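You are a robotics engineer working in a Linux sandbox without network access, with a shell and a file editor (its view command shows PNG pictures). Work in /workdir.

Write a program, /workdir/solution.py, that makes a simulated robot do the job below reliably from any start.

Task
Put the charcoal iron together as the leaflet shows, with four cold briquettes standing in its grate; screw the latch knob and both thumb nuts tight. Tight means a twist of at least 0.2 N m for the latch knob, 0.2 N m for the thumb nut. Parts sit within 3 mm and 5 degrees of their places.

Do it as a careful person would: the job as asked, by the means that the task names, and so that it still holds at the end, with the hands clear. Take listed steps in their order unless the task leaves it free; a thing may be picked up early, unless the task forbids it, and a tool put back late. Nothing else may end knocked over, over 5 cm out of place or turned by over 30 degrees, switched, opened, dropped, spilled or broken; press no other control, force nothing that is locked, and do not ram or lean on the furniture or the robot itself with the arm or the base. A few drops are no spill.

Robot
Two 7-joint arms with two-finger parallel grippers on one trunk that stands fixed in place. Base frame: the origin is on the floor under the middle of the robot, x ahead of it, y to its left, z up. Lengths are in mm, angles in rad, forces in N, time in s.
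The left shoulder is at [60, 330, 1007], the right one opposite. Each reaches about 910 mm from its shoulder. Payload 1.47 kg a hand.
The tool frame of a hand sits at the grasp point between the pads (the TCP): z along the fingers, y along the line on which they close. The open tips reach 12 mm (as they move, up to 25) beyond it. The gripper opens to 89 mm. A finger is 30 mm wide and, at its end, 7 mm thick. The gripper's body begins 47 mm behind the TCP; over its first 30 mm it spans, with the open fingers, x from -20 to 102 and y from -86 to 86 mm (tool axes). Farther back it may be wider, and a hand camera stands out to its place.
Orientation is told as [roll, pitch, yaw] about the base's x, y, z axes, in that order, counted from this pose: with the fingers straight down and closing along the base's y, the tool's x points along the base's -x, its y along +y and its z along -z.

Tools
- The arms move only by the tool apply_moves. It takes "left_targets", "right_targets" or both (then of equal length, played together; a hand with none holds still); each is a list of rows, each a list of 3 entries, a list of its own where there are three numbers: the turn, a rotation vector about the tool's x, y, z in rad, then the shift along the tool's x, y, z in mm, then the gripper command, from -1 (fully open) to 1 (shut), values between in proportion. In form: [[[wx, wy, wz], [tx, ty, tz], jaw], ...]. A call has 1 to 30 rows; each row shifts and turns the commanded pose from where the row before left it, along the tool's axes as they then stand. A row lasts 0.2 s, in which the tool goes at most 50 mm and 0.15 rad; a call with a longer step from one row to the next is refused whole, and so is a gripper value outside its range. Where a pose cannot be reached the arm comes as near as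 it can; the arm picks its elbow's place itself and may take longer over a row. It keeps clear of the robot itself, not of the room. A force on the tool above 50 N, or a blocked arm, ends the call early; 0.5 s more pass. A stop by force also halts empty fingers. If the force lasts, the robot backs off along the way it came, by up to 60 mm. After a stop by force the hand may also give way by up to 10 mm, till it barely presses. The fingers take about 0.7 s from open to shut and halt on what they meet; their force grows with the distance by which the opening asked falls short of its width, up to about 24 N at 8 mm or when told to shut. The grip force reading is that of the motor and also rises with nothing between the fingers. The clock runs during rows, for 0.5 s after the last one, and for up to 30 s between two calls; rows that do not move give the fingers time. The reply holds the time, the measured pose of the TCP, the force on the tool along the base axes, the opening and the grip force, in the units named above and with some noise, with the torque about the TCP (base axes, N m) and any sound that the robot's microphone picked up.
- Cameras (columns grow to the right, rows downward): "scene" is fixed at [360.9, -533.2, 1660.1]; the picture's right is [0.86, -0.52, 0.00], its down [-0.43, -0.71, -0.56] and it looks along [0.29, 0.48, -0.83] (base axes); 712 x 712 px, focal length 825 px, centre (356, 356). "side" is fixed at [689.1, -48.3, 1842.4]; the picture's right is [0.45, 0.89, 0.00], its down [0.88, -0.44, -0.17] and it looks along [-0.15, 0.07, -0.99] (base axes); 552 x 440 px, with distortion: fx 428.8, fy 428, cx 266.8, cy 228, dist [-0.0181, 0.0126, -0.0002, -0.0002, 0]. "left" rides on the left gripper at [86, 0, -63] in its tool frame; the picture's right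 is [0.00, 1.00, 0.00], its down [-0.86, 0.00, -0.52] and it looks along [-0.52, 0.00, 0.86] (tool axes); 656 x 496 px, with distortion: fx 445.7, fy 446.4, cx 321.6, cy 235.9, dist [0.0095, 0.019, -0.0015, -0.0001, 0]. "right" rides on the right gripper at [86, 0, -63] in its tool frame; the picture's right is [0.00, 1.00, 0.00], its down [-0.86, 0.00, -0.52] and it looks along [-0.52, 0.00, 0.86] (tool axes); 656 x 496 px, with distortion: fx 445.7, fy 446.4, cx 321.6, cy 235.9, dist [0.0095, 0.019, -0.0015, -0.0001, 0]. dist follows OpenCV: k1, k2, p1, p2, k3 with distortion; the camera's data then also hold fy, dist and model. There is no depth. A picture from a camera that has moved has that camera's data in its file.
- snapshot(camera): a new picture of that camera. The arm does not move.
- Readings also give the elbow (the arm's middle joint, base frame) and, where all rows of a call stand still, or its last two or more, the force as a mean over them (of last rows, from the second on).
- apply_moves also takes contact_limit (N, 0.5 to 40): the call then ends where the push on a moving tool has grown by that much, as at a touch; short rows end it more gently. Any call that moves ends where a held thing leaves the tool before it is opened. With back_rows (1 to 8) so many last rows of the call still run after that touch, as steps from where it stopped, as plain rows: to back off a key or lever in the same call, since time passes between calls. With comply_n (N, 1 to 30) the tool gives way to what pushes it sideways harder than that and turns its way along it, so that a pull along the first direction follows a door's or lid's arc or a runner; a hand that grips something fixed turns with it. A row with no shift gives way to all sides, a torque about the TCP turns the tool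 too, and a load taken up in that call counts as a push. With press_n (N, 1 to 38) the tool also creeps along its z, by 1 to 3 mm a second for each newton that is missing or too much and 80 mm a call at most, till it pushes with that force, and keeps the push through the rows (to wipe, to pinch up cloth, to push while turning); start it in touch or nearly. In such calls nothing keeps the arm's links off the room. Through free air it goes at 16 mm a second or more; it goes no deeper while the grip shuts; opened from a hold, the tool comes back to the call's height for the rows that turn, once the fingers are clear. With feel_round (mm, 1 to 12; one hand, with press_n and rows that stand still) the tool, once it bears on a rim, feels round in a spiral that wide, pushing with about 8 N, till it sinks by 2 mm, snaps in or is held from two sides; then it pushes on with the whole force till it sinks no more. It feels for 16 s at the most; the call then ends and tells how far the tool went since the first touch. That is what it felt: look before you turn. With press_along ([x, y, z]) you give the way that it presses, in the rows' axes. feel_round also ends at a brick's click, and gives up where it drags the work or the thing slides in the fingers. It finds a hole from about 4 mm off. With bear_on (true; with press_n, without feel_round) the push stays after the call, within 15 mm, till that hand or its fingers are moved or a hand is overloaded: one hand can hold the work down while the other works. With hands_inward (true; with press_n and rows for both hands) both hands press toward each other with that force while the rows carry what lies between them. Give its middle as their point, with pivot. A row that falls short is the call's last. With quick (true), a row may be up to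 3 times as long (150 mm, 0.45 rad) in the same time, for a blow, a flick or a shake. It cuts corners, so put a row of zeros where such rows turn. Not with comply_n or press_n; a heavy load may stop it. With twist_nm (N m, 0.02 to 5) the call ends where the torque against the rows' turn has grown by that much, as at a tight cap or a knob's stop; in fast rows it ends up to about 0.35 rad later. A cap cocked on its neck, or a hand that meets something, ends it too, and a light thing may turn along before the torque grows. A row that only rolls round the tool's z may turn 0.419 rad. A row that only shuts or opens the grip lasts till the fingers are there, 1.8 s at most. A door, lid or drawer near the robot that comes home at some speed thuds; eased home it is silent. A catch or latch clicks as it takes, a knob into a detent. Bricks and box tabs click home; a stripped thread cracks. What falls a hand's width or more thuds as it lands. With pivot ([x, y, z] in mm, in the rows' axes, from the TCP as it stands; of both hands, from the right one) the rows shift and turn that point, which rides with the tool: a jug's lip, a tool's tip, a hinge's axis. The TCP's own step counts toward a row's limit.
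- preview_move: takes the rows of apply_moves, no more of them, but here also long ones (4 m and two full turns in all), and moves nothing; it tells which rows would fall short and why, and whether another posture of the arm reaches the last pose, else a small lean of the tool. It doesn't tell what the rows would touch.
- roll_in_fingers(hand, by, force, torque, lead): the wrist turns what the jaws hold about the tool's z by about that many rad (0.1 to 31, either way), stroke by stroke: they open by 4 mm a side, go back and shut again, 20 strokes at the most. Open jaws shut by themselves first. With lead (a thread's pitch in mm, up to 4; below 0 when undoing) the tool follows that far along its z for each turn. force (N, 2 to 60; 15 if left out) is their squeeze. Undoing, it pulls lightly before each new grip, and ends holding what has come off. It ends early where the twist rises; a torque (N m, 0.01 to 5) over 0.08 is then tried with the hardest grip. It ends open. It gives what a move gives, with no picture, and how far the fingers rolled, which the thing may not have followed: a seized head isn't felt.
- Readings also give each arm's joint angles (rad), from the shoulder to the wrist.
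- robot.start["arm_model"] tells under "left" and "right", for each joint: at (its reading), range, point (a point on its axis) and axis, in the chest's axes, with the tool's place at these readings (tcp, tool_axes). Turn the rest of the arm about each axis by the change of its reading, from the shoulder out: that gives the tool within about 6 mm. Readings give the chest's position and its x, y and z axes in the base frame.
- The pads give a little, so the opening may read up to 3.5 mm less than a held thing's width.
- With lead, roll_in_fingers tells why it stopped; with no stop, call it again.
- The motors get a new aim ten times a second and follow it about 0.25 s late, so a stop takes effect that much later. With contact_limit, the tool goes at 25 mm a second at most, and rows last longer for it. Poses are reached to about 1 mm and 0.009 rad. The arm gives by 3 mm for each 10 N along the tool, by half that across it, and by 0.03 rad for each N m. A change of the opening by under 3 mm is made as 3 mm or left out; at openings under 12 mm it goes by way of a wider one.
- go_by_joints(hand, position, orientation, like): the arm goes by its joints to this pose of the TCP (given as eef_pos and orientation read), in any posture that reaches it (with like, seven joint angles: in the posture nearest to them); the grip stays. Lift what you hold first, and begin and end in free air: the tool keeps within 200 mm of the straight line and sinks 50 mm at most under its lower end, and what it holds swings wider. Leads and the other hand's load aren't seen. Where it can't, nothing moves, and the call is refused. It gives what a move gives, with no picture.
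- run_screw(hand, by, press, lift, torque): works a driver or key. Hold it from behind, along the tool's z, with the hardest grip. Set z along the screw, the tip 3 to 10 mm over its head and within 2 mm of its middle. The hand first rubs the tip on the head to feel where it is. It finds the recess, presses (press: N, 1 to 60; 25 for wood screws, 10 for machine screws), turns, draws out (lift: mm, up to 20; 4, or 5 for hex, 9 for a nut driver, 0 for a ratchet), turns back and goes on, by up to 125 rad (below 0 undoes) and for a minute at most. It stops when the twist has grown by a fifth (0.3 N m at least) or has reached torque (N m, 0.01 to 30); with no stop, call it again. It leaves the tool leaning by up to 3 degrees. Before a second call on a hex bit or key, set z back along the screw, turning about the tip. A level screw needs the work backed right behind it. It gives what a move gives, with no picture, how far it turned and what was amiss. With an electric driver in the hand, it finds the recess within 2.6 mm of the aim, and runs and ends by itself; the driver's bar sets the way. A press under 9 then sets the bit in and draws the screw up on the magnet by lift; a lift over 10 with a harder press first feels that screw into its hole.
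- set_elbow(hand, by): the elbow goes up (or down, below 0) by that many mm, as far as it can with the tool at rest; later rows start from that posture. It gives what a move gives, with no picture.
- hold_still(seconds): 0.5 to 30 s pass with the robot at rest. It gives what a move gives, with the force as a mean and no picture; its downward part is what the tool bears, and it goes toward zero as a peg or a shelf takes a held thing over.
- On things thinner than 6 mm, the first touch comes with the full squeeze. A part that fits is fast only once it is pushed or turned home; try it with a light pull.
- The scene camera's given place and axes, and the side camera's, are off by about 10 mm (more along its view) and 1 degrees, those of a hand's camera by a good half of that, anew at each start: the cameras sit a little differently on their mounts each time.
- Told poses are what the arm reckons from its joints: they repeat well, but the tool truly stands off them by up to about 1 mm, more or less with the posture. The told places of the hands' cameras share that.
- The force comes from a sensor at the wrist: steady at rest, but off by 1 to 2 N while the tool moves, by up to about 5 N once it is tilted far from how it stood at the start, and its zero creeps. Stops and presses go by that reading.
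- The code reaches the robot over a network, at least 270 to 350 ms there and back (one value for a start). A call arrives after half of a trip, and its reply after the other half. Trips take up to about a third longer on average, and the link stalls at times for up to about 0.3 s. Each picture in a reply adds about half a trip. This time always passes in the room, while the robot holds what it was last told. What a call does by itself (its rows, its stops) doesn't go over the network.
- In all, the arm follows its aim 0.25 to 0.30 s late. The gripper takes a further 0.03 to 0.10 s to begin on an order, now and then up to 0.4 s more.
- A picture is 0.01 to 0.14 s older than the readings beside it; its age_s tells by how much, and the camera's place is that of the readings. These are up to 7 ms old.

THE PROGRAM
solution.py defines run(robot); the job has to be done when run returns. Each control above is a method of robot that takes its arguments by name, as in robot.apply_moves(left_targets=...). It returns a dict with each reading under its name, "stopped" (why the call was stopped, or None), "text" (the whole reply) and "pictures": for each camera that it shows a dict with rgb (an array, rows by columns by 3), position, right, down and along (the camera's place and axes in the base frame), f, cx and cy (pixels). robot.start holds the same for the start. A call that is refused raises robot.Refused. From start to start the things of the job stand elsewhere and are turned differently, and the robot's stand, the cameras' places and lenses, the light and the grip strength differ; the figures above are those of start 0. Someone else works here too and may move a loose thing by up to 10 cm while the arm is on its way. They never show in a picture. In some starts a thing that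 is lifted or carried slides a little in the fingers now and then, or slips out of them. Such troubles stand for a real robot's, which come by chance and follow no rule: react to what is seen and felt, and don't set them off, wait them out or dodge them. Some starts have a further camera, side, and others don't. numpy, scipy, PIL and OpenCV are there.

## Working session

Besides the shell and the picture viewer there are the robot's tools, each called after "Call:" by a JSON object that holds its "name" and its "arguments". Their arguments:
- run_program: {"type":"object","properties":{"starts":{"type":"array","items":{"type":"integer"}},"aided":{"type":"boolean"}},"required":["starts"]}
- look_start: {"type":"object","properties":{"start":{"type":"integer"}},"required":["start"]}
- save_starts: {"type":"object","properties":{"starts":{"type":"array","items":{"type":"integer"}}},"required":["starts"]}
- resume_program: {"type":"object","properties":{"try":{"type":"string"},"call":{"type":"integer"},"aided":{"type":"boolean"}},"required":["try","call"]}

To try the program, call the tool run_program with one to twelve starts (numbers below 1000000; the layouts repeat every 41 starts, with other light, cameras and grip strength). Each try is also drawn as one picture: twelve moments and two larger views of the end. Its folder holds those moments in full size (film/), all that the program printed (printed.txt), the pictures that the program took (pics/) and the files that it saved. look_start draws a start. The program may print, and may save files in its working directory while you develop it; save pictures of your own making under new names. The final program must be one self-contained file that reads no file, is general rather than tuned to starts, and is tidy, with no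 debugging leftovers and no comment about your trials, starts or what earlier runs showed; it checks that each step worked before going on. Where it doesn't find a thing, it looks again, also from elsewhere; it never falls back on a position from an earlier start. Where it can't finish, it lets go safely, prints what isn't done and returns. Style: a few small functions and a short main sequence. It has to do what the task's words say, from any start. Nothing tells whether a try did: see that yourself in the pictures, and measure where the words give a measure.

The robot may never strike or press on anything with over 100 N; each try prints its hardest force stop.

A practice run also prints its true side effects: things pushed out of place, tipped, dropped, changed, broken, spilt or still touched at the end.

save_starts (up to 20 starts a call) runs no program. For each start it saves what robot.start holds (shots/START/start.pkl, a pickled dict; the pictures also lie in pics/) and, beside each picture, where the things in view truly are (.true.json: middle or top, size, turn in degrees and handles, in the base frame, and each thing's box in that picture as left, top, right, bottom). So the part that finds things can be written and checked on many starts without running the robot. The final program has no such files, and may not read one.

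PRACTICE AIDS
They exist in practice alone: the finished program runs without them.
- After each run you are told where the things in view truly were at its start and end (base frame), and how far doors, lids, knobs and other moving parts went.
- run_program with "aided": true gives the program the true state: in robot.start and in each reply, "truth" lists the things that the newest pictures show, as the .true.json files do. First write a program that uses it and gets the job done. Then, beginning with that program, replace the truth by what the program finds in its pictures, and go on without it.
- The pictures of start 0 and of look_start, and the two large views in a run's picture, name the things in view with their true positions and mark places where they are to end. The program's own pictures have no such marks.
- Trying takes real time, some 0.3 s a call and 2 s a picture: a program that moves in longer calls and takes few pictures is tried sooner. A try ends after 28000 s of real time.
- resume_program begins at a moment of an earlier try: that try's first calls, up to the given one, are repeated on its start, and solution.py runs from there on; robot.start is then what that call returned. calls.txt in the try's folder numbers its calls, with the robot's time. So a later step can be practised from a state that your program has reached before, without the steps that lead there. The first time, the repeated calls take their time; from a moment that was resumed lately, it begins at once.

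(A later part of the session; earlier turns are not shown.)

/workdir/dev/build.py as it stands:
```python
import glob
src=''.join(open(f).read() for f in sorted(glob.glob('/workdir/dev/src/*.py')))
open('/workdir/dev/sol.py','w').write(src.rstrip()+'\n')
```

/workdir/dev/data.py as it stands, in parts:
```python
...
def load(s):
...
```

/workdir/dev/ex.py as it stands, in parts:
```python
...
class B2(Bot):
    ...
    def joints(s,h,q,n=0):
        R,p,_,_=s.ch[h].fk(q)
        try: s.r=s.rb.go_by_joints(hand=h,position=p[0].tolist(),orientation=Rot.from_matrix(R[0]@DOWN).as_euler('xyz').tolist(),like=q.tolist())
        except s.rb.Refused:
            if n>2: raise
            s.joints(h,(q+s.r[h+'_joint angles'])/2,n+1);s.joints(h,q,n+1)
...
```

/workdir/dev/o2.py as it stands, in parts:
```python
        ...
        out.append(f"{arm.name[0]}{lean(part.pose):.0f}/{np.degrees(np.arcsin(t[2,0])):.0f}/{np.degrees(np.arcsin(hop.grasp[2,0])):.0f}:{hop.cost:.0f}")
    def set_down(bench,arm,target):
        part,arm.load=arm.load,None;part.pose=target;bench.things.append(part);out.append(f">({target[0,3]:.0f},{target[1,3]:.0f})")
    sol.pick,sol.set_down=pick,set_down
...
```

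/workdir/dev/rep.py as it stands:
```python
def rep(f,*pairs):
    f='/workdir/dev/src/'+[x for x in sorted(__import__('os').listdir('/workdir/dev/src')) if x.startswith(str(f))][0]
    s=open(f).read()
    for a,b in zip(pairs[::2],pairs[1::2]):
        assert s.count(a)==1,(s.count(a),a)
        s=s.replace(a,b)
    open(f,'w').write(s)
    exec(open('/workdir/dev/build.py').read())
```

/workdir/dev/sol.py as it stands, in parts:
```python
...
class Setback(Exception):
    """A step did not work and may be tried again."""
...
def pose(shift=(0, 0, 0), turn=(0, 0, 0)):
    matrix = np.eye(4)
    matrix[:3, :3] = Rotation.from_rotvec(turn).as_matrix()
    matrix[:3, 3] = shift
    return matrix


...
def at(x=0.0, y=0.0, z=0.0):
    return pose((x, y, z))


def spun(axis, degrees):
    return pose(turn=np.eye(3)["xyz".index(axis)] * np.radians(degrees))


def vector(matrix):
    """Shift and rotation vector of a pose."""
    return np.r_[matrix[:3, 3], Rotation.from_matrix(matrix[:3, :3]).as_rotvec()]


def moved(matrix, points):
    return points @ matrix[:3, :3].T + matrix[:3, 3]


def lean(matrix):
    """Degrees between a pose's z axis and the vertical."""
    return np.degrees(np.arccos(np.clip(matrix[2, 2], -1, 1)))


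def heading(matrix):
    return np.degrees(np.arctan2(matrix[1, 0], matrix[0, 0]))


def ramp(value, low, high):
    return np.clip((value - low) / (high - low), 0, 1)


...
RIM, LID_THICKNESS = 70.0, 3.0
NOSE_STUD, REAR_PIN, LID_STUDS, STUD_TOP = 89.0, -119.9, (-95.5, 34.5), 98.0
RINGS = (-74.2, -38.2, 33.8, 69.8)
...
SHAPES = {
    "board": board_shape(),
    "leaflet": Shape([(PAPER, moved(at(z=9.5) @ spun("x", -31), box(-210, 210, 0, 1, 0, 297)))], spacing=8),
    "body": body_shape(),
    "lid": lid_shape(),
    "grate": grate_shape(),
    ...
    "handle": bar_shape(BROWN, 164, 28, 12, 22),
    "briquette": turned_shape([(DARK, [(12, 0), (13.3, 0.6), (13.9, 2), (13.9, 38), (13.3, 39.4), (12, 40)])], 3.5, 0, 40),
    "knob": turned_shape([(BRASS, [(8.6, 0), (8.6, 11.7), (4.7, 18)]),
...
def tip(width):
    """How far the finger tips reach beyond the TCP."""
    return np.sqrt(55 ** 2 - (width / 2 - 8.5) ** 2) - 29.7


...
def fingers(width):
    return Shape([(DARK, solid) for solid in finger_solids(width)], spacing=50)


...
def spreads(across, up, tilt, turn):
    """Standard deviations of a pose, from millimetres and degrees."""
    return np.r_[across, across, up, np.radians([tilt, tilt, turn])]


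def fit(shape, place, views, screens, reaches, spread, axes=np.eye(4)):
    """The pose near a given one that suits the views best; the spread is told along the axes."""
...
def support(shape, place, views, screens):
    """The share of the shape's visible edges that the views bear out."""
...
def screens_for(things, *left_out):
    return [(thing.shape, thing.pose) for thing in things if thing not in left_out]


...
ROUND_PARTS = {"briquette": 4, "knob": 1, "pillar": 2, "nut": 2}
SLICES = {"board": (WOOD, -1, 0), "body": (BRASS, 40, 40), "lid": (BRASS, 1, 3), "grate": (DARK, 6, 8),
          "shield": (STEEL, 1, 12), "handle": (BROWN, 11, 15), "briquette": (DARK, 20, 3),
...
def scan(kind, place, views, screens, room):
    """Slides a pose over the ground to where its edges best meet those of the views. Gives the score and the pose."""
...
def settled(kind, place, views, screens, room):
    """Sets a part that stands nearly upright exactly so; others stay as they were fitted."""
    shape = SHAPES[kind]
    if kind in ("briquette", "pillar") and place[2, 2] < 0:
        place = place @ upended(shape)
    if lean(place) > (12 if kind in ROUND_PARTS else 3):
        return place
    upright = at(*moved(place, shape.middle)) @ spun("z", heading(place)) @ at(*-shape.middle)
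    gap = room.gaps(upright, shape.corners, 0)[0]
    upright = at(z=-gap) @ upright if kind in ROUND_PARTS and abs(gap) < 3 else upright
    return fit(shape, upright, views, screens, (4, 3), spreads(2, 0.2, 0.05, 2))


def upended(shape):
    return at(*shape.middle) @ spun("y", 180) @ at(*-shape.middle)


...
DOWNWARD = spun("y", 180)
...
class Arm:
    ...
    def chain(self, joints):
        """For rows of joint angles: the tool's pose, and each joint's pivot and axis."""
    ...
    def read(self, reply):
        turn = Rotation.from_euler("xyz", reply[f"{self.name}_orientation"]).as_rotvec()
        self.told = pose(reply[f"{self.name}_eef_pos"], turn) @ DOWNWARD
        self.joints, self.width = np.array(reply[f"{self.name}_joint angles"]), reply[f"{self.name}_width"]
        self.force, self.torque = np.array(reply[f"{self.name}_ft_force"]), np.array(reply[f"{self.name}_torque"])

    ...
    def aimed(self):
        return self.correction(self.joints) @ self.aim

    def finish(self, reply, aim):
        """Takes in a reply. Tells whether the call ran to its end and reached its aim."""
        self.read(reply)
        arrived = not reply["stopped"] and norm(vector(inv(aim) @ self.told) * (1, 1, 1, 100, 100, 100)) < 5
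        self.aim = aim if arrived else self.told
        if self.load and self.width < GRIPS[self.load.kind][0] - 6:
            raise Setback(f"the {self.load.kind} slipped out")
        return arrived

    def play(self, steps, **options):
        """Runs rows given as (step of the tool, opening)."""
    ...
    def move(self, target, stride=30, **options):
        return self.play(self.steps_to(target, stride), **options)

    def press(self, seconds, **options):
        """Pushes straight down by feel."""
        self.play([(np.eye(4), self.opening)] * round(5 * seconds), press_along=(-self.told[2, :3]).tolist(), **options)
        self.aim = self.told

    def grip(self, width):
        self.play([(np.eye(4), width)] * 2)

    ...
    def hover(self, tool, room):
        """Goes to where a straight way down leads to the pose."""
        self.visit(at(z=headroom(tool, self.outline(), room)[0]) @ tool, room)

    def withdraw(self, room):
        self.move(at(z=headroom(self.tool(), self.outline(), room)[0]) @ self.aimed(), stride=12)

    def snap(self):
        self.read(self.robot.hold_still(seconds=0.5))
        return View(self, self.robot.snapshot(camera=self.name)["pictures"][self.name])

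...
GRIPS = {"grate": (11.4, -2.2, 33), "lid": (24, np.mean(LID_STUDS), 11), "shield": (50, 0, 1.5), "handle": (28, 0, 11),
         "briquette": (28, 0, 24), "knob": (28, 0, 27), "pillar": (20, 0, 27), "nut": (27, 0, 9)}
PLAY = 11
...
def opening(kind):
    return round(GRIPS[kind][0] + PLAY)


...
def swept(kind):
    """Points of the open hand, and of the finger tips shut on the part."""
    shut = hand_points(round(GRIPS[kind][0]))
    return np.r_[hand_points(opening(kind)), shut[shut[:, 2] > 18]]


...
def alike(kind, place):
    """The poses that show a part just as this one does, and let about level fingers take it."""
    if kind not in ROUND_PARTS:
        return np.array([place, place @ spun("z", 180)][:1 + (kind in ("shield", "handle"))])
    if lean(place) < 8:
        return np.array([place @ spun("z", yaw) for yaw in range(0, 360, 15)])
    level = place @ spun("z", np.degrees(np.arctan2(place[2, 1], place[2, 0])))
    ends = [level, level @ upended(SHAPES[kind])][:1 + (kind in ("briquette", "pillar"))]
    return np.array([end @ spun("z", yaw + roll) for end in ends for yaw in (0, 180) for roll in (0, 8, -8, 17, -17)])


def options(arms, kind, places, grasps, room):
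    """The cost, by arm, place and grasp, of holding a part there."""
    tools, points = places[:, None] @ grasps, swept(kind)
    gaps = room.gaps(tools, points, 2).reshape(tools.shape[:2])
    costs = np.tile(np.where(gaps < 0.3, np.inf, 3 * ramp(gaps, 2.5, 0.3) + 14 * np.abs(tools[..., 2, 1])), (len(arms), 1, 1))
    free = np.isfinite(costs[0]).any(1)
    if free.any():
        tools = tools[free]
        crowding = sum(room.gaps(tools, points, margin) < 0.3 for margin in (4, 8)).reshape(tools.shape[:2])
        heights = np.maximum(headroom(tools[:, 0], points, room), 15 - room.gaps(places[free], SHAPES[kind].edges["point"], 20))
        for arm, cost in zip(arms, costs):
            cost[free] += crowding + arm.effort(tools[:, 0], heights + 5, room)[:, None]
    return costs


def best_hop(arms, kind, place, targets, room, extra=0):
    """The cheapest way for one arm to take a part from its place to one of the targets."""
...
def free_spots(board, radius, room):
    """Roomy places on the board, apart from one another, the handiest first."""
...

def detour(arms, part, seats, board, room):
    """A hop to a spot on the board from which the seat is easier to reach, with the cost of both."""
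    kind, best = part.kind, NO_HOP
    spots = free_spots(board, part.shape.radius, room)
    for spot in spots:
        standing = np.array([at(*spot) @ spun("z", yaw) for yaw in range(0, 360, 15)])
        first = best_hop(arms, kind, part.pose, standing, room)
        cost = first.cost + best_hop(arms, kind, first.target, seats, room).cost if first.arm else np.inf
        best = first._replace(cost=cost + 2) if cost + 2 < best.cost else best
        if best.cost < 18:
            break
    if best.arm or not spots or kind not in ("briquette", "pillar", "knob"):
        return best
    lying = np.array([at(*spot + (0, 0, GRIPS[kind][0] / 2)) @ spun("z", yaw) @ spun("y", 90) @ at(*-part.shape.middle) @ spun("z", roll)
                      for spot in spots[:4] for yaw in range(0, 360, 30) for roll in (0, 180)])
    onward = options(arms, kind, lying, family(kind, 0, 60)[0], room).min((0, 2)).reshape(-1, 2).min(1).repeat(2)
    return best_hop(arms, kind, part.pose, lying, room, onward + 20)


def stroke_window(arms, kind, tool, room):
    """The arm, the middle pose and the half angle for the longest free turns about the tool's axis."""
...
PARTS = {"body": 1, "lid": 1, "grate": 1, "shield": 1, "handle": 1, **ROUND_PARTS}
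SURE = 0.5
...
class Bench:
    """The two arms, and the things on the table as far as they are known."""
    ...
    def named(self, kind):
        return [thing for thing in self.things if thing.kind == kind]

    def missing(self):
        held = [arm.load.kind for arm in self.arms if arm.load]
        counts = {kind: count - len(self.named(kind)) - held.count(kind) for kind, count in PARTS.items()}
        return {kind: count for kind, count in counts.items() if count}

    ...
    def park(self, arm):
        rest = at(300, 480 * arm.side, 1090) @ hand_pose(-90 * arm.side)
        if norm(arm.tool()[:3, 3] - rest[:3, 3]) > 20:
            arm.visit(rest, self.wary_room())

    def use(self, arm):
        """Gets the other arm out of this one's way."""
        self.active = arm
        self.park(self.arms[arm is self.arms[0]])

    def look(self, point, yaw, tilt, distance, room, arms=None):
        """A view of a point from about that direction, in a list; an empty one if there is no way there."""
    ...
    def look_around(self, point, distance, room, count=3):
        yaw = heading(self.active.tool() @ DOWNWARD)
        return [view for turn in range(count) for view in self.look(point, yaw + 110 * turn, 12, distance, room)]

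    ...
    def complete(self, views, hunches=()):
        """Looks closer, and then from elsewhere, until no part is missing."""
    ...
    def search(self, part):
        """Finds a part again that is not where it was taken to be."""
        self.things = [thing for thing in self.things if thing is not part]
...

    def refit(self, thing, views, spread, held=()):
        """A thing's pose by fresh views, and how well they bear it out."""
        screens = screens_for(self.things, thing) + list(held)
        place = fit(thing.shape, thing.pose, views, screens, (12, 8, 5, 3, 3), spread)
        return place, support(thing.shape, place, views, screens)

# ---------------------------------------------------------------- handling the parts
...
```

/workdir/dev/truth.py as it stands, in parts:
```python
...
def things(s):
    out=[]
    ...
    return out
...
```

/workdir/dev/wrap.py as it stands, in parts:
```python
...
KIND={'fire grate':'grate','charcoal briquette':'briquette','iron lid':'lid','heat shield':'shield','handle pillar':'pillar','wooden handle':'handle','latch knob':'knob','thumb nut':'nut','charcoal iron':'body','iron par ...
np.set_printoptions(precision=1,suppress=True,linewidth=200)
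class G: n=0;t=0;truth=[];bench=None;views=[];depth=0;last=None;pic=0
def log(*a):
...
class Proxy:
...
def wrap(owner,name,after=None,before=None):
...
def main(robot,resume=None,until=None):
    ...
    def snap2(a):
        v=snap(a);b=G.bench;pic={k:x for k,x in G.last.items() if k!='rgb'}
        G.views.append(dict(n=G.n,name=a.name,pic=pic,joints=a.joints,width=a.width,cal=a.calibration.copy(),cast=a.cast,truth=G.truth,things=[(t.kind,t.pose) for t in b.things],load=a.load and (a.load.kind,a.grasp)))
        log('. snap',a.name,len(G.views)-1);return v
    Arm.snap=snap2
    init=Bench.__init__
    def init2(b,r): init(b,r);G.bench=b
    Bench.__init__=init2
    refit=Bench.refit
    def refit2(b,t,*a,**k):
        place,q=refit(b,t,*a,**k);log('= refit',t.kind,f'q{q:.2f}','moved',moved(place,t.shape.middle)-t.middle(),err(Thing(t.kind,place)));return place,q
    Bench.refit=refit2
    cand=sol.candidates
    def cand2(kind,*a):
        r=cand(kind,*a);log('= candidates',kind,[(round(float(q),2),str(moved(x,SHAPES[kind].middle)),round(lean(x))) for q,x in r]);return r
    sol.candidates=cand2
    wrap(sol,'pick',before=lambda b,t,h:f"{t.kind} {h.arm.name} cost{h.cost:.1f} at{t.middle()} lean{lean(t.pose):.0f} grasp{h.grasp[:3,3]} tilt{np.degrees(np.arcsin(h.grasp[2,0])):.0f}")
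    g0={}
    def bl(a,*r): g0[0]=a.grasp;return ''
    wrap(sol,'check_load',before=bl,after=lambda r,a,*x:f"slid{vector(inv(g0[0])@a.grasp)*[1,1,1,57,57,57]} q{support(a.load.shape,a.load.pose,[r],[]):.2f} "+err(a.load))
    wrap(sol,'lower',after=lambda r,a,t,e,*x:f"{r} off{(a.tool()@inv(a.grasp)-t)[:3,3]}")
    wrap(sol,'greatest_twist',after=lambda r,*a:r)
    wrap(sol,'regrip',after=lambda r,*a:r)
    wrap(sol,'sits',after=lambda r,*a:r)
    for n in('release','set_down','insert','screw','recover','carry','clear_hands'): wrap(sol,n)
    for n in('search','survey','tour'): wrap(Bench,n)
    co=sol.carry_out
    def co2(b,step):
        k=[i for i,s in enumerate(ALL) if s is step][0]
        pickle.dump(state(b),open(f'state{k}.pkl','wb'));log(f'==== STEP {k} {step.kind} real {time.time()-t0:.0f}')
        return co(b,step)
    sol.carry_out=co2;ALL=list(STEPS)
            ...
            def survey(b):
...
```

```bash
cd /workdir/dev; cat > /tmp/e.py <<'E'
from rep import rep
rep(2,'[(12, 0), (13.3, 0.6), (13.9, 2), (13.9, 38), (13.3, 39.4), (12, 40)]','[(12.6, 0), (13.6, 0.9), (14, 2), (14, 38), (13.6, 39.1), (12.6, 40)]')
rep(4,'''    """Sets a part that stands nearly upright exactly so; others stay as they were fitted."""
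    shape = SHAPES[kind]
    if kind in ("briquette", "pillar") and place[2, 2] < 0:
        place = place @ upended(shape)
    if lean(place) > (12 if kind in ROUND_PARTS else 3):
        return place
    upright = at(*moved(place, shape.middle)) @ spun("z", heading(place)) @ at(*-shape.middle)
    gap = room.gaps(upright, shape.corners, 0)[0]
    upright = at(z=-gap) @ upright if kind in ROUND_PARTS and abs(gap) < 3 else upright
    return fit(shape, upright, views, screens, (4, 3), spreads(2, 0.2, 0.05, 2))
''','''    """Sets a part that nearly stands upright or lies flat exactly so; others stay as they were fitted."""
    shape, is_round = SHAPES[kind], kind in ROUND_PARTS
    if kind in TWO_ENDED and place[2, 2] < 0:
        place = place @ upended(shape)
    if lean(place) < (12 if is_round else 3):
        attitude = spun("z", heading(place))
    elif is_round and abs(lean(place) - 90) < 6:
        attitude = spun("z", heading(place @ spun("y", -90))) @ spun("y", 90)
    else:
        return place
    place = at(*moved(place, shape.middle)) @ attitude @ at(*-shape.middle)
    gap = room.gaps(place, shape.corners, 0)[0]
    place = at(z=-gap) @ place if abs(gap) < 3 and kind not in ("grate", "shield") else place
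    return fit(shape, place, views, screens, (4, 3), spreads(2, 0.1, 0.05, 2))
''','''SLICES = {''','''TWO_ENDED = "briquette", "pillar", "shield", "handle"
SLICES = {''')
rep(5,'''        arrived = not reply["stopped"] and norm(vector(inv(aim) @ self.told) * (1, 1, 1, 100, 100, 100)) < 5
        self.aim = aim if arrived else self.told
''','''        miss = np.inf if reply["stopped"] else norm(vector(inv(aim) @ self.told) * (1, 1, 1, 60, 60, 60))
        self.aim = aim if miss < 1.6 else self.told
''','''        return arrived
''','''        return miss < 5
''')
rep(6,'''    ends = [level, level @ upended(SHAPES[kind])][:1 + (kind in ("briquette", "pillar"))]''','''    ends = [level, level @ upended(SHAPES[kind])][:1 + (kind in TWO_ENDED)]''',
'''[:1 + (kind in ("shield", "handle"))])''','''[:1 + (kind in TWO_ENDED)])''',
'''def options(arms, kind, places, grasps, room):
    """The cost, by arm, place and grasp, of holding a part there."""
    tools, points = places[:, None] @ grasps, swept(kind)
    gaps = room.gaps(tools, points, 2).reshape(tools.shape[:2])
    costs = np.tile(np.where(gaps < 0.3, np.inf, 3 * ramp(gaps, 2.5, 0.3) + 14 * np.abs(tools[..., 2, 1])), (len(arms), 1, 1))
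''','''def options(arms, kind, places, grasps, room, margin=2):
    """The cost, by arm, place and grasp, of holding a part there."""
    tools, points = places[:, None] @ grasps, swept(kind)
    gaps = room.gaps(tools, points, margin).reshape(tools.shape[:2])
    costs = np.where(gaps < 0.6 * margin - 0.5, np.inf, 4 * ramp(gaps, 2.5, 0) + 14 * np.abs(tools[..., 2, 1]))
    costs = np.tile(costs, (len(arms), 1, 1))
''','''sum(room.gaps(tools, points, margin) < 0.3 for margin in (4, 8))''','''sum(cost * (room.gaps(tools, points, wide) < 0) for wide, cost in ((2, 4), (4, 3), (8, 1)))''',
'''def detour(''','''def standing_at(spot):
    return np.array([at(*spot) @ spun("z", yaw) for yaw in range(0, 360, 15)])


def lying_at(spot, kind):
    return np.array([at(*spot + (0, 0, GRIPS[kind][0] / 2)) @ spun("z", yaw) @ spun("y", 90) @ at(*-SHAPES[kind].middle) @ spun("z", roll)
                     for yaw in range(0, 360, 30) for roll in (0, 180)])


def detour(''','''        standing = np.array([at(*spot) @ spun("z", yaw) for yaw in range(0, 360, 15)])
        first = best_hop(arms, kind, part.pose, standing, room)''','''        first = best_hop(arms, kind, part.pose, standing_at(spot), room)''',
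'''    lying = np.array([at(*spot + (0, 0, GRIPS[kind][0] / 2)) @ spun("z", yaw) @ spun("y", 90) @ at(*-part.shape.middle) @ spun("z", roll)
                      for spot in spots[:4] for yaw in range(0, 360, 30) for roll in (0, 180)])
''','''    lying = np.concatenate([lying_at(spot, kind) for spot in spots[:4]])
''')
rep(7,'''        yaw = heading(self.active.tool() @ DOWNWARD)
        return [view for turn in range(count) for view in self.look(point, yaw + 110 * turn, 12, distance, room)]''',
'''        arm = self.active
        yaw, turn = heading(arm.tool() @ DOWNWARD), -120 * np.sign(arm.joints[6] * arm.chain(arm.joints)[2][0, 6, 2])
        return [view for k in range(count) for view in self.look(point, yaw + k * turn, 10, distance, room)]''',
'''    def refit(self, thing, views, spread, held=()):
        """A thing's pose by fresh views, and how well they bear it out."""
        screens = screens_for(self.things, thing) + list(held)
        place = fit(thing.shape, thing.pose, views, screens, (12, 8, 5, 3, 3), spread)
        return place, support(thing.shape, place, views, screens)
''','''    def refit(self, thing, views, spread, held=(), widely=False):
        """A thing's pose by fresh views, and how well they bear it out."""
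        screens, rated = screens_for(self.things, thing) + list(held), []
        guesses = [thing.pose] + ([scan(thing.kind, thing.pose, views, screens, self.room(thing))[1]] if widely else [])
        for guess in guesses:
            place = fit(thing.shape, guess, views, screens, (12, 8, 5, 3, 3), spread)
            rated.append((place, support(thing.shape, place, views, screens) - 0.05 * (guess is not thing.pose)))
        return max(rated, key=lambda pair: pair[1])

    def iron(self):
        """The body, and the parts that have been put on it."""
        return [thing for thing in self.things if thing.kind in PARTS and not thing.loose]

    def sight_iron(self, views):
        """Follows the iron if it has been nudged. Gives how the views differ from what is then known."""
        anchor = max(self.iron(), key=lambda thing: (thing.kind == "lid", thing.kind == "body"))
        seen, quality = self.refit(anchor, views, spreads(3, 2, 0.5, 1.5))
        middle = at(*anchor.middle())
        nudge = vector(inv(middle) @ seen @ inv(anchor.pose) @ middle) * (1, 1, 0, 0, 0, 1)
        if quality > 0.3 and norm(nudge[:3]) + 100 * abs(nudge[5]) > 2.2:
            for thing in self.iron():
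                thing.pose = middle @ pose(nudge[:3], nudge[3:]) @ inv(middle) @ thing.pose
        return seen @ inv(anchor.pose)
''')
E
PYTHONPATH=. python3 /tmp/e.py
cat > src/8_steps.py <<'E'

# ---------------------------------------------------------------- handling the parts

Step = namedtuple("Step", "kind host seat entry thread")
STEPS = [Step("grate", "body", at(-19, 0, 12), RIM - 15, 0),
         *[Step("briquette", "grate", at(x, 0, 8), 5, 0) for x in RINGS],
         Step("lid", "body", at(z=RIM), 15, 0),
         Step("knob", "lid", at(NOSE_STUD, 0, LID_THICKNESS), 5, 7),
         Step("shield", "lid", at(np.mean(LID_STUDS), 0, 16), STUD_TOP - 16, 0),
         *[Step("pillar", "lid", at(x, 0, 19), STUD_TOP - 19, 0) for x in LID_STUDS],
         Step("handle", "lid", at(np.mean(LID_STUDS), 0, 64), STUD_TOP - 64, 0),
         *[Step("nut", "lid", at(x, 0, 86), 5, 7) for x in LID_STUDS]]
PITCH, TIGHT = 1.25, 0.2


def seat_of(bench, step, raised=0):
    return bench.named(step.host)[0].pose @ step.seat @ at(z=raised)


def check_load(arm):
    """Fits how the part sits between the fingers. Gives the view, in a list; an empty one if nothing fits."""
    part, view = arm.load, arm.snap()
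    place, pinch = view.tool @ inv(arm.grasp), view.tool @ at(z=tip(arm.width) - 5)
    slides = [(place, (1, 1, 0.8), 0)] + [(pinch @ at(x, 0, z) @ spun("y", turn) @ inv(pinch) @ place, (3, 3, 5), 0.06)
                                          for x, z, turn in itertools.product((0, 5, -5), (0, 6), (0, 12, -12))]
    rated = []
    for guess, (across, along, turn), doubt in slides:
        spread = np.r_[across, 0.4, along, np.radians([0.5, turn, 0.8])]
        guess = fit(part.shape, guess, [view], [], (20, 14, 9, 6, 4, 3), spread, view.tool)
        rated.append((support(part.shape, guess, [view], []) - doubt, guess))
    quality, part.pose = max(rated, key=lambda pair: pair[0])
    if quality < 0.22:
        return []
    arm.grasp = inv(part.pose) @ view.tool
    return [view]


def pick(bench, part, hop):
    """Takes a part, after a close look at it."""
    arm, grasp, part.pose = hop.arm, hop.grasp, hop.source
    bench.use(arm)
    arm.grip(opening(part.kind))
    arm.hover(part.pose @ grasp, bench.room())
    tilt = 0.2 if lean(part.pose) % 90 < 1 or lean(part.pose) % 90 > 89 else 3
    place, quality = bench.refit(part, [arm.snap()], spreads(3, 0.4, tilt, 4), widely=True)
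    if quality < 0.33 or norm(moved(place, part.shape.middle) - part.middle()) > 4:
        bench.search(part)
        raise Setback(f"the {part.kind} has moved")
    part.pose, tool = place, place @ grasp
    arm.move(at(z=arm.tool()[2, 3] - tool[2, 3] - 10) @ tool)
    if not arm.move(tool, stride=5, contact_limit=6) and arm.tool()[2, 3] > tool[2, 3] + 2:
        raise Setback(f"the fingers met something above the {part.kind}")
    arm.grip(0)
    if not -4 < arm.width - GRIPS[part.kind][0] < 2.5:
        raise Setback(f"the {part.kind} is not rightly between the fingers")
    bench.things.remove(part)
    arm.load, arm.grasp, arm.origin = part, grasp, part.pose
    arm.withdraw(bench.room())
    check_load(arm)


def carry(bench, arm, targets, extra=0):
    """Brings the load over the handiest of some poses, and gives that one."""
    room = bench.room()
    costs = options([arm], arm.load.kind, targets, arm.grasp[None], room, 0).ravel() + extra
    if np.isinf(costs.min()):
        raise Setback(f"the {arm.load.kind} cannot be set down as it is held")
    arm.hover(targets[costs.argmin()] @ arm.grasp, room)
    return targets[costs.argmin()]


def lower(arm, target, entry):
    """Lowers the load into a seat that begins so far above the target. Tells whether it went home."""
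    def height():
        return (arm.tool() @ inv(arm.grasp))[2, 3] - target[2, 3]

    arm.move(at(z=entry + 6) @ target @ arm.grasp, stride=15)
    arm.move(at(z=max(entry - 9, -2.5)) @ target @ arm.grasp, stride=3, contact_limit=4)
    if height() > max(entry - 5, 1.8):
        arm.press(0.8, press_n=6, feel_round=4)
    if entry > 8 and height() < entry - 2:
        for _ in range(3):
            if height() > 1.5:
                arm.press(min(1.5 + height() / 14, 6), press_n=6, comply_n=2)
    return height() < 2.4


def release(bench, arm):
    part, arm.load = arm.load, None
    part.pose = arm.tool() @ inv(arm.grasp)
    arm.grip(GRIPS[part.kind][0] + PLAY - 3)
    bench.things.append(part)
    arm.withdraw(bench.room())
    return part


def set_down(bench, arm, targets, extra=0):
    """Puts the load on the board or the table, and looks how it has come to rest."""
    target = carry(bench, arm, targets, extra)
    doubt = 3 if check_load(arm) else 20
    arm.move(at(z=doubt + 3) @ target @ arm.grasp, stride=15)
    arm.move(at(z=-doubt) @ target @ arm.grasp, stride=3, contact_limit=3)
    part = release(bench, arm)
    views = bench.look_around(part.middle(), 240, bench.room(), 2)
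    place, quality = bench.refit(part, views, spreads(5, 2, 6, 10), widely=True)
    if quality < SURE:
        return bench.search(part)
    part.pose = settled(part.kind, place, views, screens_for(bench.things, part), bench.room(part))


def fetch(bench, step):
    """Picks a loose part for a step, by way of the board if it has to be turned or handed over. Gives the arm."""
    for _ in range(4):
        if step.kind in bench.missing():
            bench.complete([])
        seats = alike(step.kind, seat_of(bench, step, step.thread))
        parts = [(part, bench.room(part)) for part in bench.named(step.kind) if part.loose]
        hops = [(best_hop(bench.arms, step.kind, part.pose, seats, room), part, True) for part, room in parts]
        if min(hop.cost for hop, *_ in hops) > 16:
            hops += [(detour(bench.arms, part, seats, bench.named("board")[0].pose, room), part, False) for part, room in parts]
        hop, part, direct = min(hops, key=lambda option: option[0].cost)
        if not hop.arm:
            break
        pick(bench, part, hop)
        if direct:
            return hop.arm
        set_down(bench, hop.arm, alike(step.kind, hop.target))
    raise Setback(f"there is no way to bring the {step.kind} to its seat")


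def insert(bench, arm, step):
    """Puts the load in its seat and lets go."""
    host, = bench.named(step.host)
    target = carry(bench, arm, alike(step.kind, seat_of(bench, step, step.thread)))
    for _ in range(3):
        views = check_load(arm)
        if not views:
            raise Setback(f"the {step.kind} has shifted in the fingers")
        seen = bench.refit(host, views, spreads(0.7, 0.4, 0.05, 0.2), screens_for([arm.load]))[0]
        if lower(arm, at(*(seen @ inv(host.pose) @ target - target)[:2, 3]) @ target, step.entry):
            return release(bench, arm)
        arm.withdraw(bench.room())
    raise Setback(f"the {step.kind} does not go into its seat")


def sits(bench, part, step, raised=0):
    """Looks at a part from two sides, and tells whether it is in its seat, or so far above it."""
    like = alike(part.kind, seat_of(bench, step, raised))
    turn = inv(seat_of(bench, step, raised)) @ like[np.argmax(like[:, :3, 0] @ part.pose[:3, 0])]
    part.pose = seat_of(bench, step, raised) @ turn
    views = bench.look_around(part.middle(), 220 + part.shape.radius / 2, bench.room(), 2)
    expected = part.pose = bench.sight_iron(views) @ seat_of(bench, step, raised) @ turn
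    seen, quality = bench.refit(part, views, spreads(2, 2, 3, 2))
    error = vector(inv(expected) @ seen) * (1, 1, 1, 1, 1, part.kind not in ROUND_PARTS)
    part.pose = seat_of(bench, step, raised) @ turn @ pose((*error[:2], 0), (0, 0, error[5]))
    return quality > 0.25 and norm(error[:3]) < 3 and np.degrees(norm(error[3:])) < 5


def regrip(arm, tool, kind):
    """Opens, rolls back to a pose and shuts again."""
    roll = np.degrees(vector(inv(arm.aimed()) @ tool)[5])
    back = [(np.eye(4), opening(kind))] + [(spun("z", roll / 8), opening(kind))] * 8
    shift = inv(arm.aimed() @ spun("z", roll)) @ tool
    arm.play(back + [(shift, opening(kind)), (np.eye(4), opening(kind)), (np.eye(4), 0)])
    if abs(arm.width - GRIPS[kind][0]) > 4:
        raise Setback(f"the {kind} is not between the fingers")


def greatest_twist(arm):
    """Turns on in small steps, until the twist is well above the one asked for."""
    start, twist = arm.torque[2], 0
    for _ in range(14):
        arm.play([(spun("z", 1.5), 0)])
        twist = max(twist, arm.torque[2] - start)
        if twist > 1.5 * TIGHT:
            break
    return twist


def screw(bench, part, step):
    """Turns a part down its stud, stroke by stroke, until it is tight."""
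    width, _, height = GRIPS[part.kind]
    tool = at(*part.pose[:2, 3], seat_of(bench, step)[2, 3] + height - 2.5) @ DOWNWARD @ at(z=-tip(width))
    arm, tool, half = stroke_window(bench.arms, part.kind, tool, bench.room(part))
    bench.use(arm)
    arm.grip(opening(part.kind))
    arm.hover(tool, bench.room())
    place, quality = bench.refit(part, [arm.snap()], spreads(1, 0.4, 0.1, 1))
    tool = at(*(place - part.pose)[:2, 3] * (quality > 0.4)) @ tool
    if not arm.move(tool, stride=5, contact_limit=6):
        raise Setback(f"the fingers met something beside the {part.kind}")
    free, stiff, tight = arm.force, False, False
    for _ in range(int(9 * 180 / half) + 4):
        regrip(arm, tool @ spun("z", -half), part.kind)
        across = arm.told[:3, 1]
        tool = at(*np.clip(0.08 * (arm.force - free) @ across, -0.6, 0.6) * across) @ tool
        tight = stiff and greatest_twist(arm) > 1.15 * TIGHT
        if tight:
            break
        stiff = not arm.move(tool @ at(z=PITCH * half / 180) @ spun("z", half), twist_nm=0.16)
    arm.grip(opening(part.kind))
    arm.withdraw(bench.room())
    if not (tight and sits(bench, part, step)):
        raise Setback(f"the {part.kind} is not screwed home")


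def recover(bench):
    """After a setback: puts back what is held, frees the hand and finds what was lost."""
    arm = bench.active
    part = arm.load
    if part and arm.width < GRIPS[part.kind][0] - 6:
        arm.load, part.pose = None, at(*arm.tool()[:2, 3], arm.origin[2, 3]) @ pose(turn=vector(arm.origin)[3:])
        arm.withdraw(bench.room())
        return bench.search(part)
    if not part and arm.opening == 0:
        arm.grip(arm.width + PLAY)
    arm.withdraw(bench.room())
    if part:
        spots = free_spots(bench.named("board")[0].pose, part.shape.radius, bench.room())[:5]
        places = [alike(part.kind, arm.origin)] + [standing_at(spot) for spot in spots]
        places += [lying_at(spot, part.kind) for spot in spots if part.kind in ROUND_PARTS]
        extra = [0 if part.kind not in ROUND_PARTS else 20] + [10] * len(spots) + [15] * len(spots)
        set_down(bench, arm, np.concatenate(places), np.concatenate([[cost] * len(some) for cost, some in zip(extra, places)]))


def carry_out(bench, step):
    """Does one step of the leaflet, trying again after setbacks. Tells whether it is done."""
    part = None
    for attempt in range(12):
        try:
            if attempt:
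                recover(bench)
            if part not in bench.things:
                part = insert(bench, fetch(bench, step), step)
                if not sits(bench, part, step, step.thread):
                    bench.search(part)
                    raise Setback(f"the {step.kind} is not in its seat")
            if step.thread:
                screw(bench, part, step)
            part.loose = False
            return True
        except Setback as setback:
            print(f"Setback: {setback}.")
    return False


def clear_hands(bench):
    """Puts down whatever is still held, and moves both arms away."""
    for _ in range(3):
        try:
            if bench.active.load or bench.active.opening == 0:
                recover(bench)
            for arm in bench.arms:
                bench.park(arm)
            return
        except Setback as setback:
            print(f"Setback: {setback}.")


def run(robot):
    bench, remaining = Bench(robot), list(STEPS)
    try:
        bench.survey()
        while remaining and carry_out(bench, remaining[0]):
            remaining.pop(0)
    except Setback as setback:
        print(f"Setback: {setback}.")
    clear_hands(bench)
    print(f"Not done: {', '.join(step.kind for step in remaining)}." if remaining else "The iron is put together.")
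E
python3 build.py; python3 - <<'E'
s=open('/workdir/dev/wrap.py').read()
s=s.replace("q{support(a.load.shape,a.load.pose,[r],[]):.2f}","q{support(a.load.shape,a.load.pose,r,[]):.2f}")
s=s.replace("    wrap(sol,'regrip',after=lambda r,*a:r)\n","")
s=s.replace("""        log('. snap',a.name,len(G.views)-1);return v""","""        log('. snap',a.name,len(G.views)-1)
        for t in G.truth:
            k=KIND.get(t['name'])
            if k in PARTS and b.named(k) and k not in b.missing() and not (a.load and a.load.kind==k):
                d=min(norm(x.middle()-t['centre']) for x in b.named(k))
                if d>9 and (k,str(t['centre'])) not in G.told: G.told.add((k,str(t['centre'])));log('? ELSEWHERE',k,t['centre'],t['tilt'],t['yaw'],f'{d:.0f}')
        return v""").replace("class G: n=0;","class G: told=set();n=0;")
open('/workdir/dev/wrap.py','w').write(s)
s=open('/workdir/dev/o2.py').read()
s=s.replace("def set_down(bench,arm,target):\n","def set_down(bench,arm,targets):\n        target=targets[options([arm],arm.load.kind,targets,arm.grasp[None],bench.room()).argmin()]\n")
open('/workdir/dev/o2.py','w').write(s)
E
export OMP_NUM_THREADS=1 OPENBLAS_NUM_THREADS=1; ( (python3 o1.py 1 2 4 5 7 9 | cut -d'[' -f2- ; timeout 300 python3 o2.py 1 2 4 5 7 9) > /tmp/a1.txt 2>&1 & (python3 o1.py 13 17 19 21 26 30 | cut -d'[' -f2-;timeout 300 python3 o2.py 13 17 19 21 26 30) > /tmp/a2.txt 2>&1; wait); cat /tmp/a1.txt /tmp/a2.txt | sed -E 's#\| [a-z]{2} [lr]0/-?0/-?0:[0-6] c[0-3] ##g'
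```

```text
]
]
]
]
]
]
1 16 | br l90/59/-30:13 c2 | kn r90/15/-75:8 c1 wr55 | pi l90/-15/75:10 c1 wl85 wr85
2 14 | br l90/60/-30:6 >(435,105) r0/-0/-0:0 c0 | br r90/60/-30:8 c2 | kn l90/60/-30:7 c1 wr55 wr85 wl85
4 16 | kn l90/60/-30:7 c1 wl55 | sh r0/-15/-15:4 c0 | pi l90/-15/75:9 c1 | ha r0/15/15:2 c0 | nu r0/15/15:4 c1 wl85 | nu l29/16/45:15 c0 wl85
5 9 | gr l7/0/-0:2 c0 | br l0/-15/-15:3 c1 | kn r90/-0/90:12 c1 wr55 wl85 wl85
7 14 | br l63/12/75:14 >(325,-20) r0/-0/-0:2 c1 | kn l90/15/75:13 c2 wr55 wl85 | nu r61/-46/15:6 c0 wr85
9 12 | br r90/60/-30:7 c1 | kn r90/-23/67:7 c0 wr55 wr85 | nu l0/-15/-15:4 c0 wr85
]
]
]
]
]
]
13 14 | br l90/60/-30:6 c2 | kn l90/60/-30:6 c1 wr55 | nu l58/43/-15:6 c0 wr85 | nu r55/10/-45:9 c1 wl85
17 10 | kn r90/60/-30:5 c0 wr55 wr85 | nu r59/-44/15:6 c0 wr85
19 18 | br l68/22/-90:28 >(408,195) r90/60/-30:6 c1 | kn l90/-15/75:13 c0 wl55 wl85 wl85
21 14 | br l0/15/15:2 c0 | br r90/45/-45:11 >(505,156) r0/15/15:3 c1 | kn r90/-30/60:10 c0 wr55 wl85 wr85
26 29 | br l90/60/-30:6 c2 | br l90/45/-45:6 >(425,-20) r0/-0/-0:0 c0 [10s] | br l68/22/90:29 >(480,220) r90/75/-15:5 c1 | kn r90/-0/90:12 c1 wl55 wl85 wr85
30 37 | br r90/-15/75:10 >(425,56) r0/-0/-0:0 c0 [12s] | br r90/30/-60:26 >(482,81) l90/60/-30:5 c2 [10s] | kn r90/-23/67:11 c0 wr55 | pi r90/-23/67:10 c1 wr85 | nu l57/-42/15:5 c0 wr85
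```

Call:
{"name": "run_program", "arguments": {"starts": [5,0,7,13], "aided": true}}

```text
start 5: the program ran to its end; ended at 1425 s after 671 calls; force stops 0; side effects: none; picture: runs/020_start5/film.png
truly, at the start (base frame, mm): fire grate middle [613.0, 433.0, 769.0], turned -178.0 degrees; charcoal briquette middle [581.0, 321.0, 772.0], turned 25.0 degrees; charcoal briquette middle [367.0, 167.0, 760.0], turned -168.0 degrees; charcoal briquette middle [666.0, 168.0, 772.0], turned 148.0 degrees; charcoal briquette middle [481.0, 126.0, 772.0], turned 10.0 degrees; iron lid middle [485.0, -345.0, 801.0], turned -90.0 degrees; heat shield middle [605.0, -340.0, 762.0], turned -90.0 degrees; handle pillar middle [585.0, 252.0, 774.0], turned 49.0 degrees; handle pillar middle [438.0, 134.0, 774.0], turned -105.0 degrees; wooden handle middle [698.0, -315.0, 763.0], turned 94.0 degrees; latch knob middle [378.0, -51.0, 754.0], turned 160.0 degrees; thumb nut middle [459.0, -11.0, 759.0], turned -153.0 degrees; thumb nut middle [672.0, -105.0, 759.0], turned 159.0 degrees; charcoal iron middle [565.0, -48.0, 794.0], turned -90.0 degrees; iron parts board middle [560.0, -50.0, 752.0], turned -90.0 degrees
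truly, at the end (base frame, mm): fire grate middle [564.0, -29.0, 787.0], turned -90.0 degrees; charcoal briquette middle [564.0, 10.0, 792.0], turned 115.0 degrees; charcoal briquette middle [564.0, -63.0, 792.0], turned 44.0 degrees; charcoal briquette middle [564.0, -98.0, 792.0], turned -112.0 degrees; iron lid middle [564.0, -49.0, 871.0], turned -90.0 degrees; heat shield middle [565.0, -19.0, 839.0], turned 90.0 degrees; handle pillar middle [564.0, -84.0, 863.0], turned 170.0 degrees; handle pillar middle [565.0, 47.0, 863.0], turned 120.0 degrees; wooden handle middle [564.0, -19.0, 897.0], turned -90.0 degrees; latch knob middle [565.0, -137.0, 843.0], turned -64.0 degrees; thumb nut middle [564.0, -83.0, 915.0], turned 163.0 degrees; thumb nut middle [564.0, 47.0, 915.0], turned -67.0 degrees
The iron is put together.
calls 671 robot 1425s real 3426s

start 0: the program ran to its end; ended at 1570 s after 781 calls; force stops 0; side effects: none; picture: runs/020_start0/film.png
truly, at the start (base frame, mm): fire grate middle [506.0, 302.0, 775.0], turned 103.0 degrees; charcoal briquette middle [618.0, 243.0, 772.0], turned 149.0 degrees; charcoal briquette middle [768.0, 395.0, 772.0], turned 73.0 degrees; charcoal briquette middle [801.0, 179.0, 754.0], turned 92.0 degrees; charcoal briquette middle [720.0, 273.0, 772.0], turned 32.0 degrees; iron lid middle [535.0, -295.0, 801.0], turned -90.0 degrees; heat shield middle [655.0, -290.0, 762.0], turned -90.0 degrees; handle pillar middle [422.0, -98.0, 750.0], turned 92.0 degrees; handle pillar middle [740.0, -146.0, 774.0], turned -37.0 degrees; wooden handle middle [739.0, -33.0, 763.0], turned -82.0 degrees; latch knob middle [457.0, -54.0, 766.0], turned 163.0 degrees; thumb nut middle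 [429.0, -166.0, 747.0], turned 135.0 degrees; thumb nut middle [460.0, 28.0, 759.0], turned -17.0 degrees; charcoal iron middle [615.0, 2.0, 794.0], turned -90.0 degrees; iron parts board middle [610.0, 0.0, 752.0], turned -90.0 degrees
truly, at the end (base frame, mm): fire grate middle [615.0, 20.0, 787.0], turned -90.0 degrees; charcoal briquette middle [615.0, 95.0, 792.0], turned 133.0 degrees; charcoal briquette middle [615.0, -12.0, 792.0], turned -5.0 degrees; charcoal briquette middle [615.0, -50.0, 792.0], turned 82.0 degrees; charcoal briquette middle [615.0, 58.0, 792.0], turned 60.0 degrees; iron lid middle [616.0, 1.0, 871.0], turned -90.0 degrees; heat shield middle [616.0, 31.0, 839.0], turned 90.0 degrees; handle pillar middle [616.0, -34.0, 863.0], turned 165.0 degrees; handle pillar middle [616.0, 97.0, 863.0], turned -9.0 degrees; wooden handle middle [616.0, 32.0, 897.0], turned -90.0 degrees; latch knob middle [615.0, -88.0, 843.0], turned -173.0 degrees; thumb nut middle [616.0, -33.0, 915.0], turned 147.0 degrees; thumb nut middle [616.0, 97.0, 915.0], turned -123.0 degrees
Setback: the briquette has moved.
Setback: the briquette has moved.
Setback: the briquette has moved.
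Setback: the left arm has no free way.
Setback: the handle is not in its seat.
The iron is put together.
calls 781 robot 1570s real 3307s

start 7: the program ran to its end; ended at 437 s after 276 calls; force stops 0; side effects: briquette is still touched; picture: runs/020_start7/film.png
truly, at the start (base frame, mm): fire grate middle [362.0, 346.0, 775.0], turned -36.0 degrees; charcoal briquette middle [558.0, 394.0, 772.0], turned -136.0 degrees; charcoal briquette middle [588.0, 39.0, 772.0], turned 9.0 degrees; charcoal briquette middle [592.0, 222.0, 772.0], turned -113.0 degrees; charcoal briquette middle [651.0, -67.0, 760.0], turned 97.0 degrees; iron lid middle [385.0, -295.0, 801.0], turned -90.0 degrees; heat shield middle [505.0, -290.0, 762.0], turned -90.0 degrees; handle pillar middle [498.0, 204.0, 774.0], turned -109.0 degrees; handle pillar middle [584.0, -96.0, 774.0], turned -115.0 degrees; wooden handle middle [588.0, -329.0, 763.0], turned 85.0 degrees; latch knob middle [559.0, -10.0, 766.0], turned 3.0 degrees; thumb nut middle [292.0, 90.0, 753.0], turned 98.0 degrees; thumb nut middle [310.0, 178.0, 759.0], turned -123.0 degrees; charcoal iron middle [465.0, 2.0, 794.0], turned -90.0 degrees; iron parts board middle [460.0, 0.0, 752.0], turned -90.0 degrees
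truly, at the end (base frame, mm): fire grate middle [464.0, 20.0, 787.0], turned -90.0 degrees; charcoal briquette middle [465.0, -13.0, 792.0], turned -168.0 degrees; charcoal briquette middle [464.0, 95.0, 792.0], turned 12.0 degrees; charcoal briquette middle [465.0, 59.0, 792.0], turned -127.0 degrees; charcoal briquette middle [338.0, -90.0, 1154.0], turned 145.0 degrees; iron lid middle [385.0, -295.0, 801.0], turned -90.0 degrees; heat shield middle [505.0, -290.0, 762.0], turned -90.0 degrees; handle pillar middle [498.0, 204.0, 774.0], turned -109.0 degrees; handle pillar middle [584.0, -96.0, 774.0], turned -115.0 degrees; wooden handle middle [588.0, -329.0, 763.0], turned 85.0 degrees; latch knob middle [559.0, -7.0, 766.0], turned 92.0 degrees; thumb nut middle [292.0, 90.0, 753.0], turned 98.0 degrees; thumb nut middle [310.0, 178.0, 759.0], turned -123.0 degrees; charcoal iron middle [465.0, 2.0, 794.0], turned -90.0 degrees
Setback: the left arm was refused a move: it found no way there; nothing moved.
Setback: the left arm was refused a move: it found no way there; nothing moved.
Setback: the left arm was refused a move: it found no way there; nothing moved.
Setback: the left arm was refused a move: it found no way there; nothing moved.
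Setback: the left arm was refused a move: it found no way there; nothing moved.
Setback: the left arm was refused a move: it found no way there; nothing moved.
Setback: the left arm was refused a move: it found no way there; nothing moved.
Setback: the left arm was refused a move: it found no way there; nothing moved.
Setback: the left arm was refused a move: it found no way there; nothing moved.
Setback: the left arm was refused a move: it found no way there; nothing moved.
Setback: the left arm was refused a move: it found no way there; nothing moved.
Setback: the left arm was refused a move: it found no way there; nothing moved.
Setback: the left arm was refused a move: it found no way there; nothing moved.
Setback: the left arm was refused a move: it found no way there; nothing moved.
Setback: the left arm was refused a move: it found no way there; nothing moved.
Not done: briquette, lid, knob, shield, pillar, pillar, handle, nut, nut.
calls 276 robot 436s real 747s

start 13: the program ran to its end; ended at 1668 s after 828 calls; force stops 0; side effects: none; picture: runs/020_start13/film.png
truly, at the start (base frame, mm): fire grate middle [415.0, 269.0, 775.0], turned 42.0 degrees; charcoal briquette middle [604.0, 227.0, 772.0], turned 144.0 degrees; charcoal briquette middle [709.0, 142.0, 754.0], turned -91.0 degrees; charcoal briquette middle [657.0, -114.0, 772.0], turned 54.0 degrees; charcoal briquette middle [420.0, 16.0, 772.0], turned -1.0 degrees; iron lid middle [435.0, -395.0, 801.0], turned -90.0 degrees; heat shield middle [555.0, -390.0, 762.0], turned -90.0 degrees; handle pillar middle [521.0, 120.0, 774.0], turned 80.0 degrees; handle pillar middle [325.0, -205.0, 762.0], turned -108.0 degrees; wooden handle middle [630.0, -390.0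, 763.0], turned -90.0 degrees; latch knob middle [636.0, -8.0, 766.0], turned -65.0 degrees; thumb nut middle [678.0, -195.0, 753.0], turned 59.0 degrees; thumb nut middle [342.0, -77.0, 753.0], turned 155.0 degrees; charcoal iron middle [515.0, -98.0, 794.0], turned -90.0 degrees; iron parts board middle [510.0, -100.0, 752.0], turned -90.0 degrees
truly, at the end (base frame, mm): fire grate middle [514.0, -80.0, 787.0], turned -90.0 degrees; charcoal briquette middle [514.0, -113.0, 792.0], turned -1.0 degrees; charcoal briquette middle [515.0, -149.0, 792.0], turned -75.0 degrees; charcoal briquette middle [513.0, -42.0, 792.0], turned 14.0 degrees; charcoal briquette middle [514.0, -5.0, 792.0], turned 128.0 degrees; iron lid middle [516.0, -99.0, 871.0], turned -90.0 degrees; heat shield middle [516.0, -68.0, 839.0], turned -90.0 degrees; handle pillar middle [516.0, -3.0, 863.0], turned 81.0 degrees; handle pillar middle [516.0, -134.0, 863.0], turned 27.0 degrees; wooden handle middle [515.0, -69.0, 897.0], turned 90.0 degrees; latch knob middle [515.0, -188.0, 843.0], turned 30.0 degrees; thumb nut middle [516.0, -133.0, 915.0], turned 175.0 degrees; thumb nut middle [516.0, -3.0, 915.0], turned 118.0 degrees
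Setback: the left arm has no free way.
Setback: the knob is not in its seat.
Setback: the handle is not in its seat.
The iron is put together.
calls 828 robot 1668s real 3749s
```

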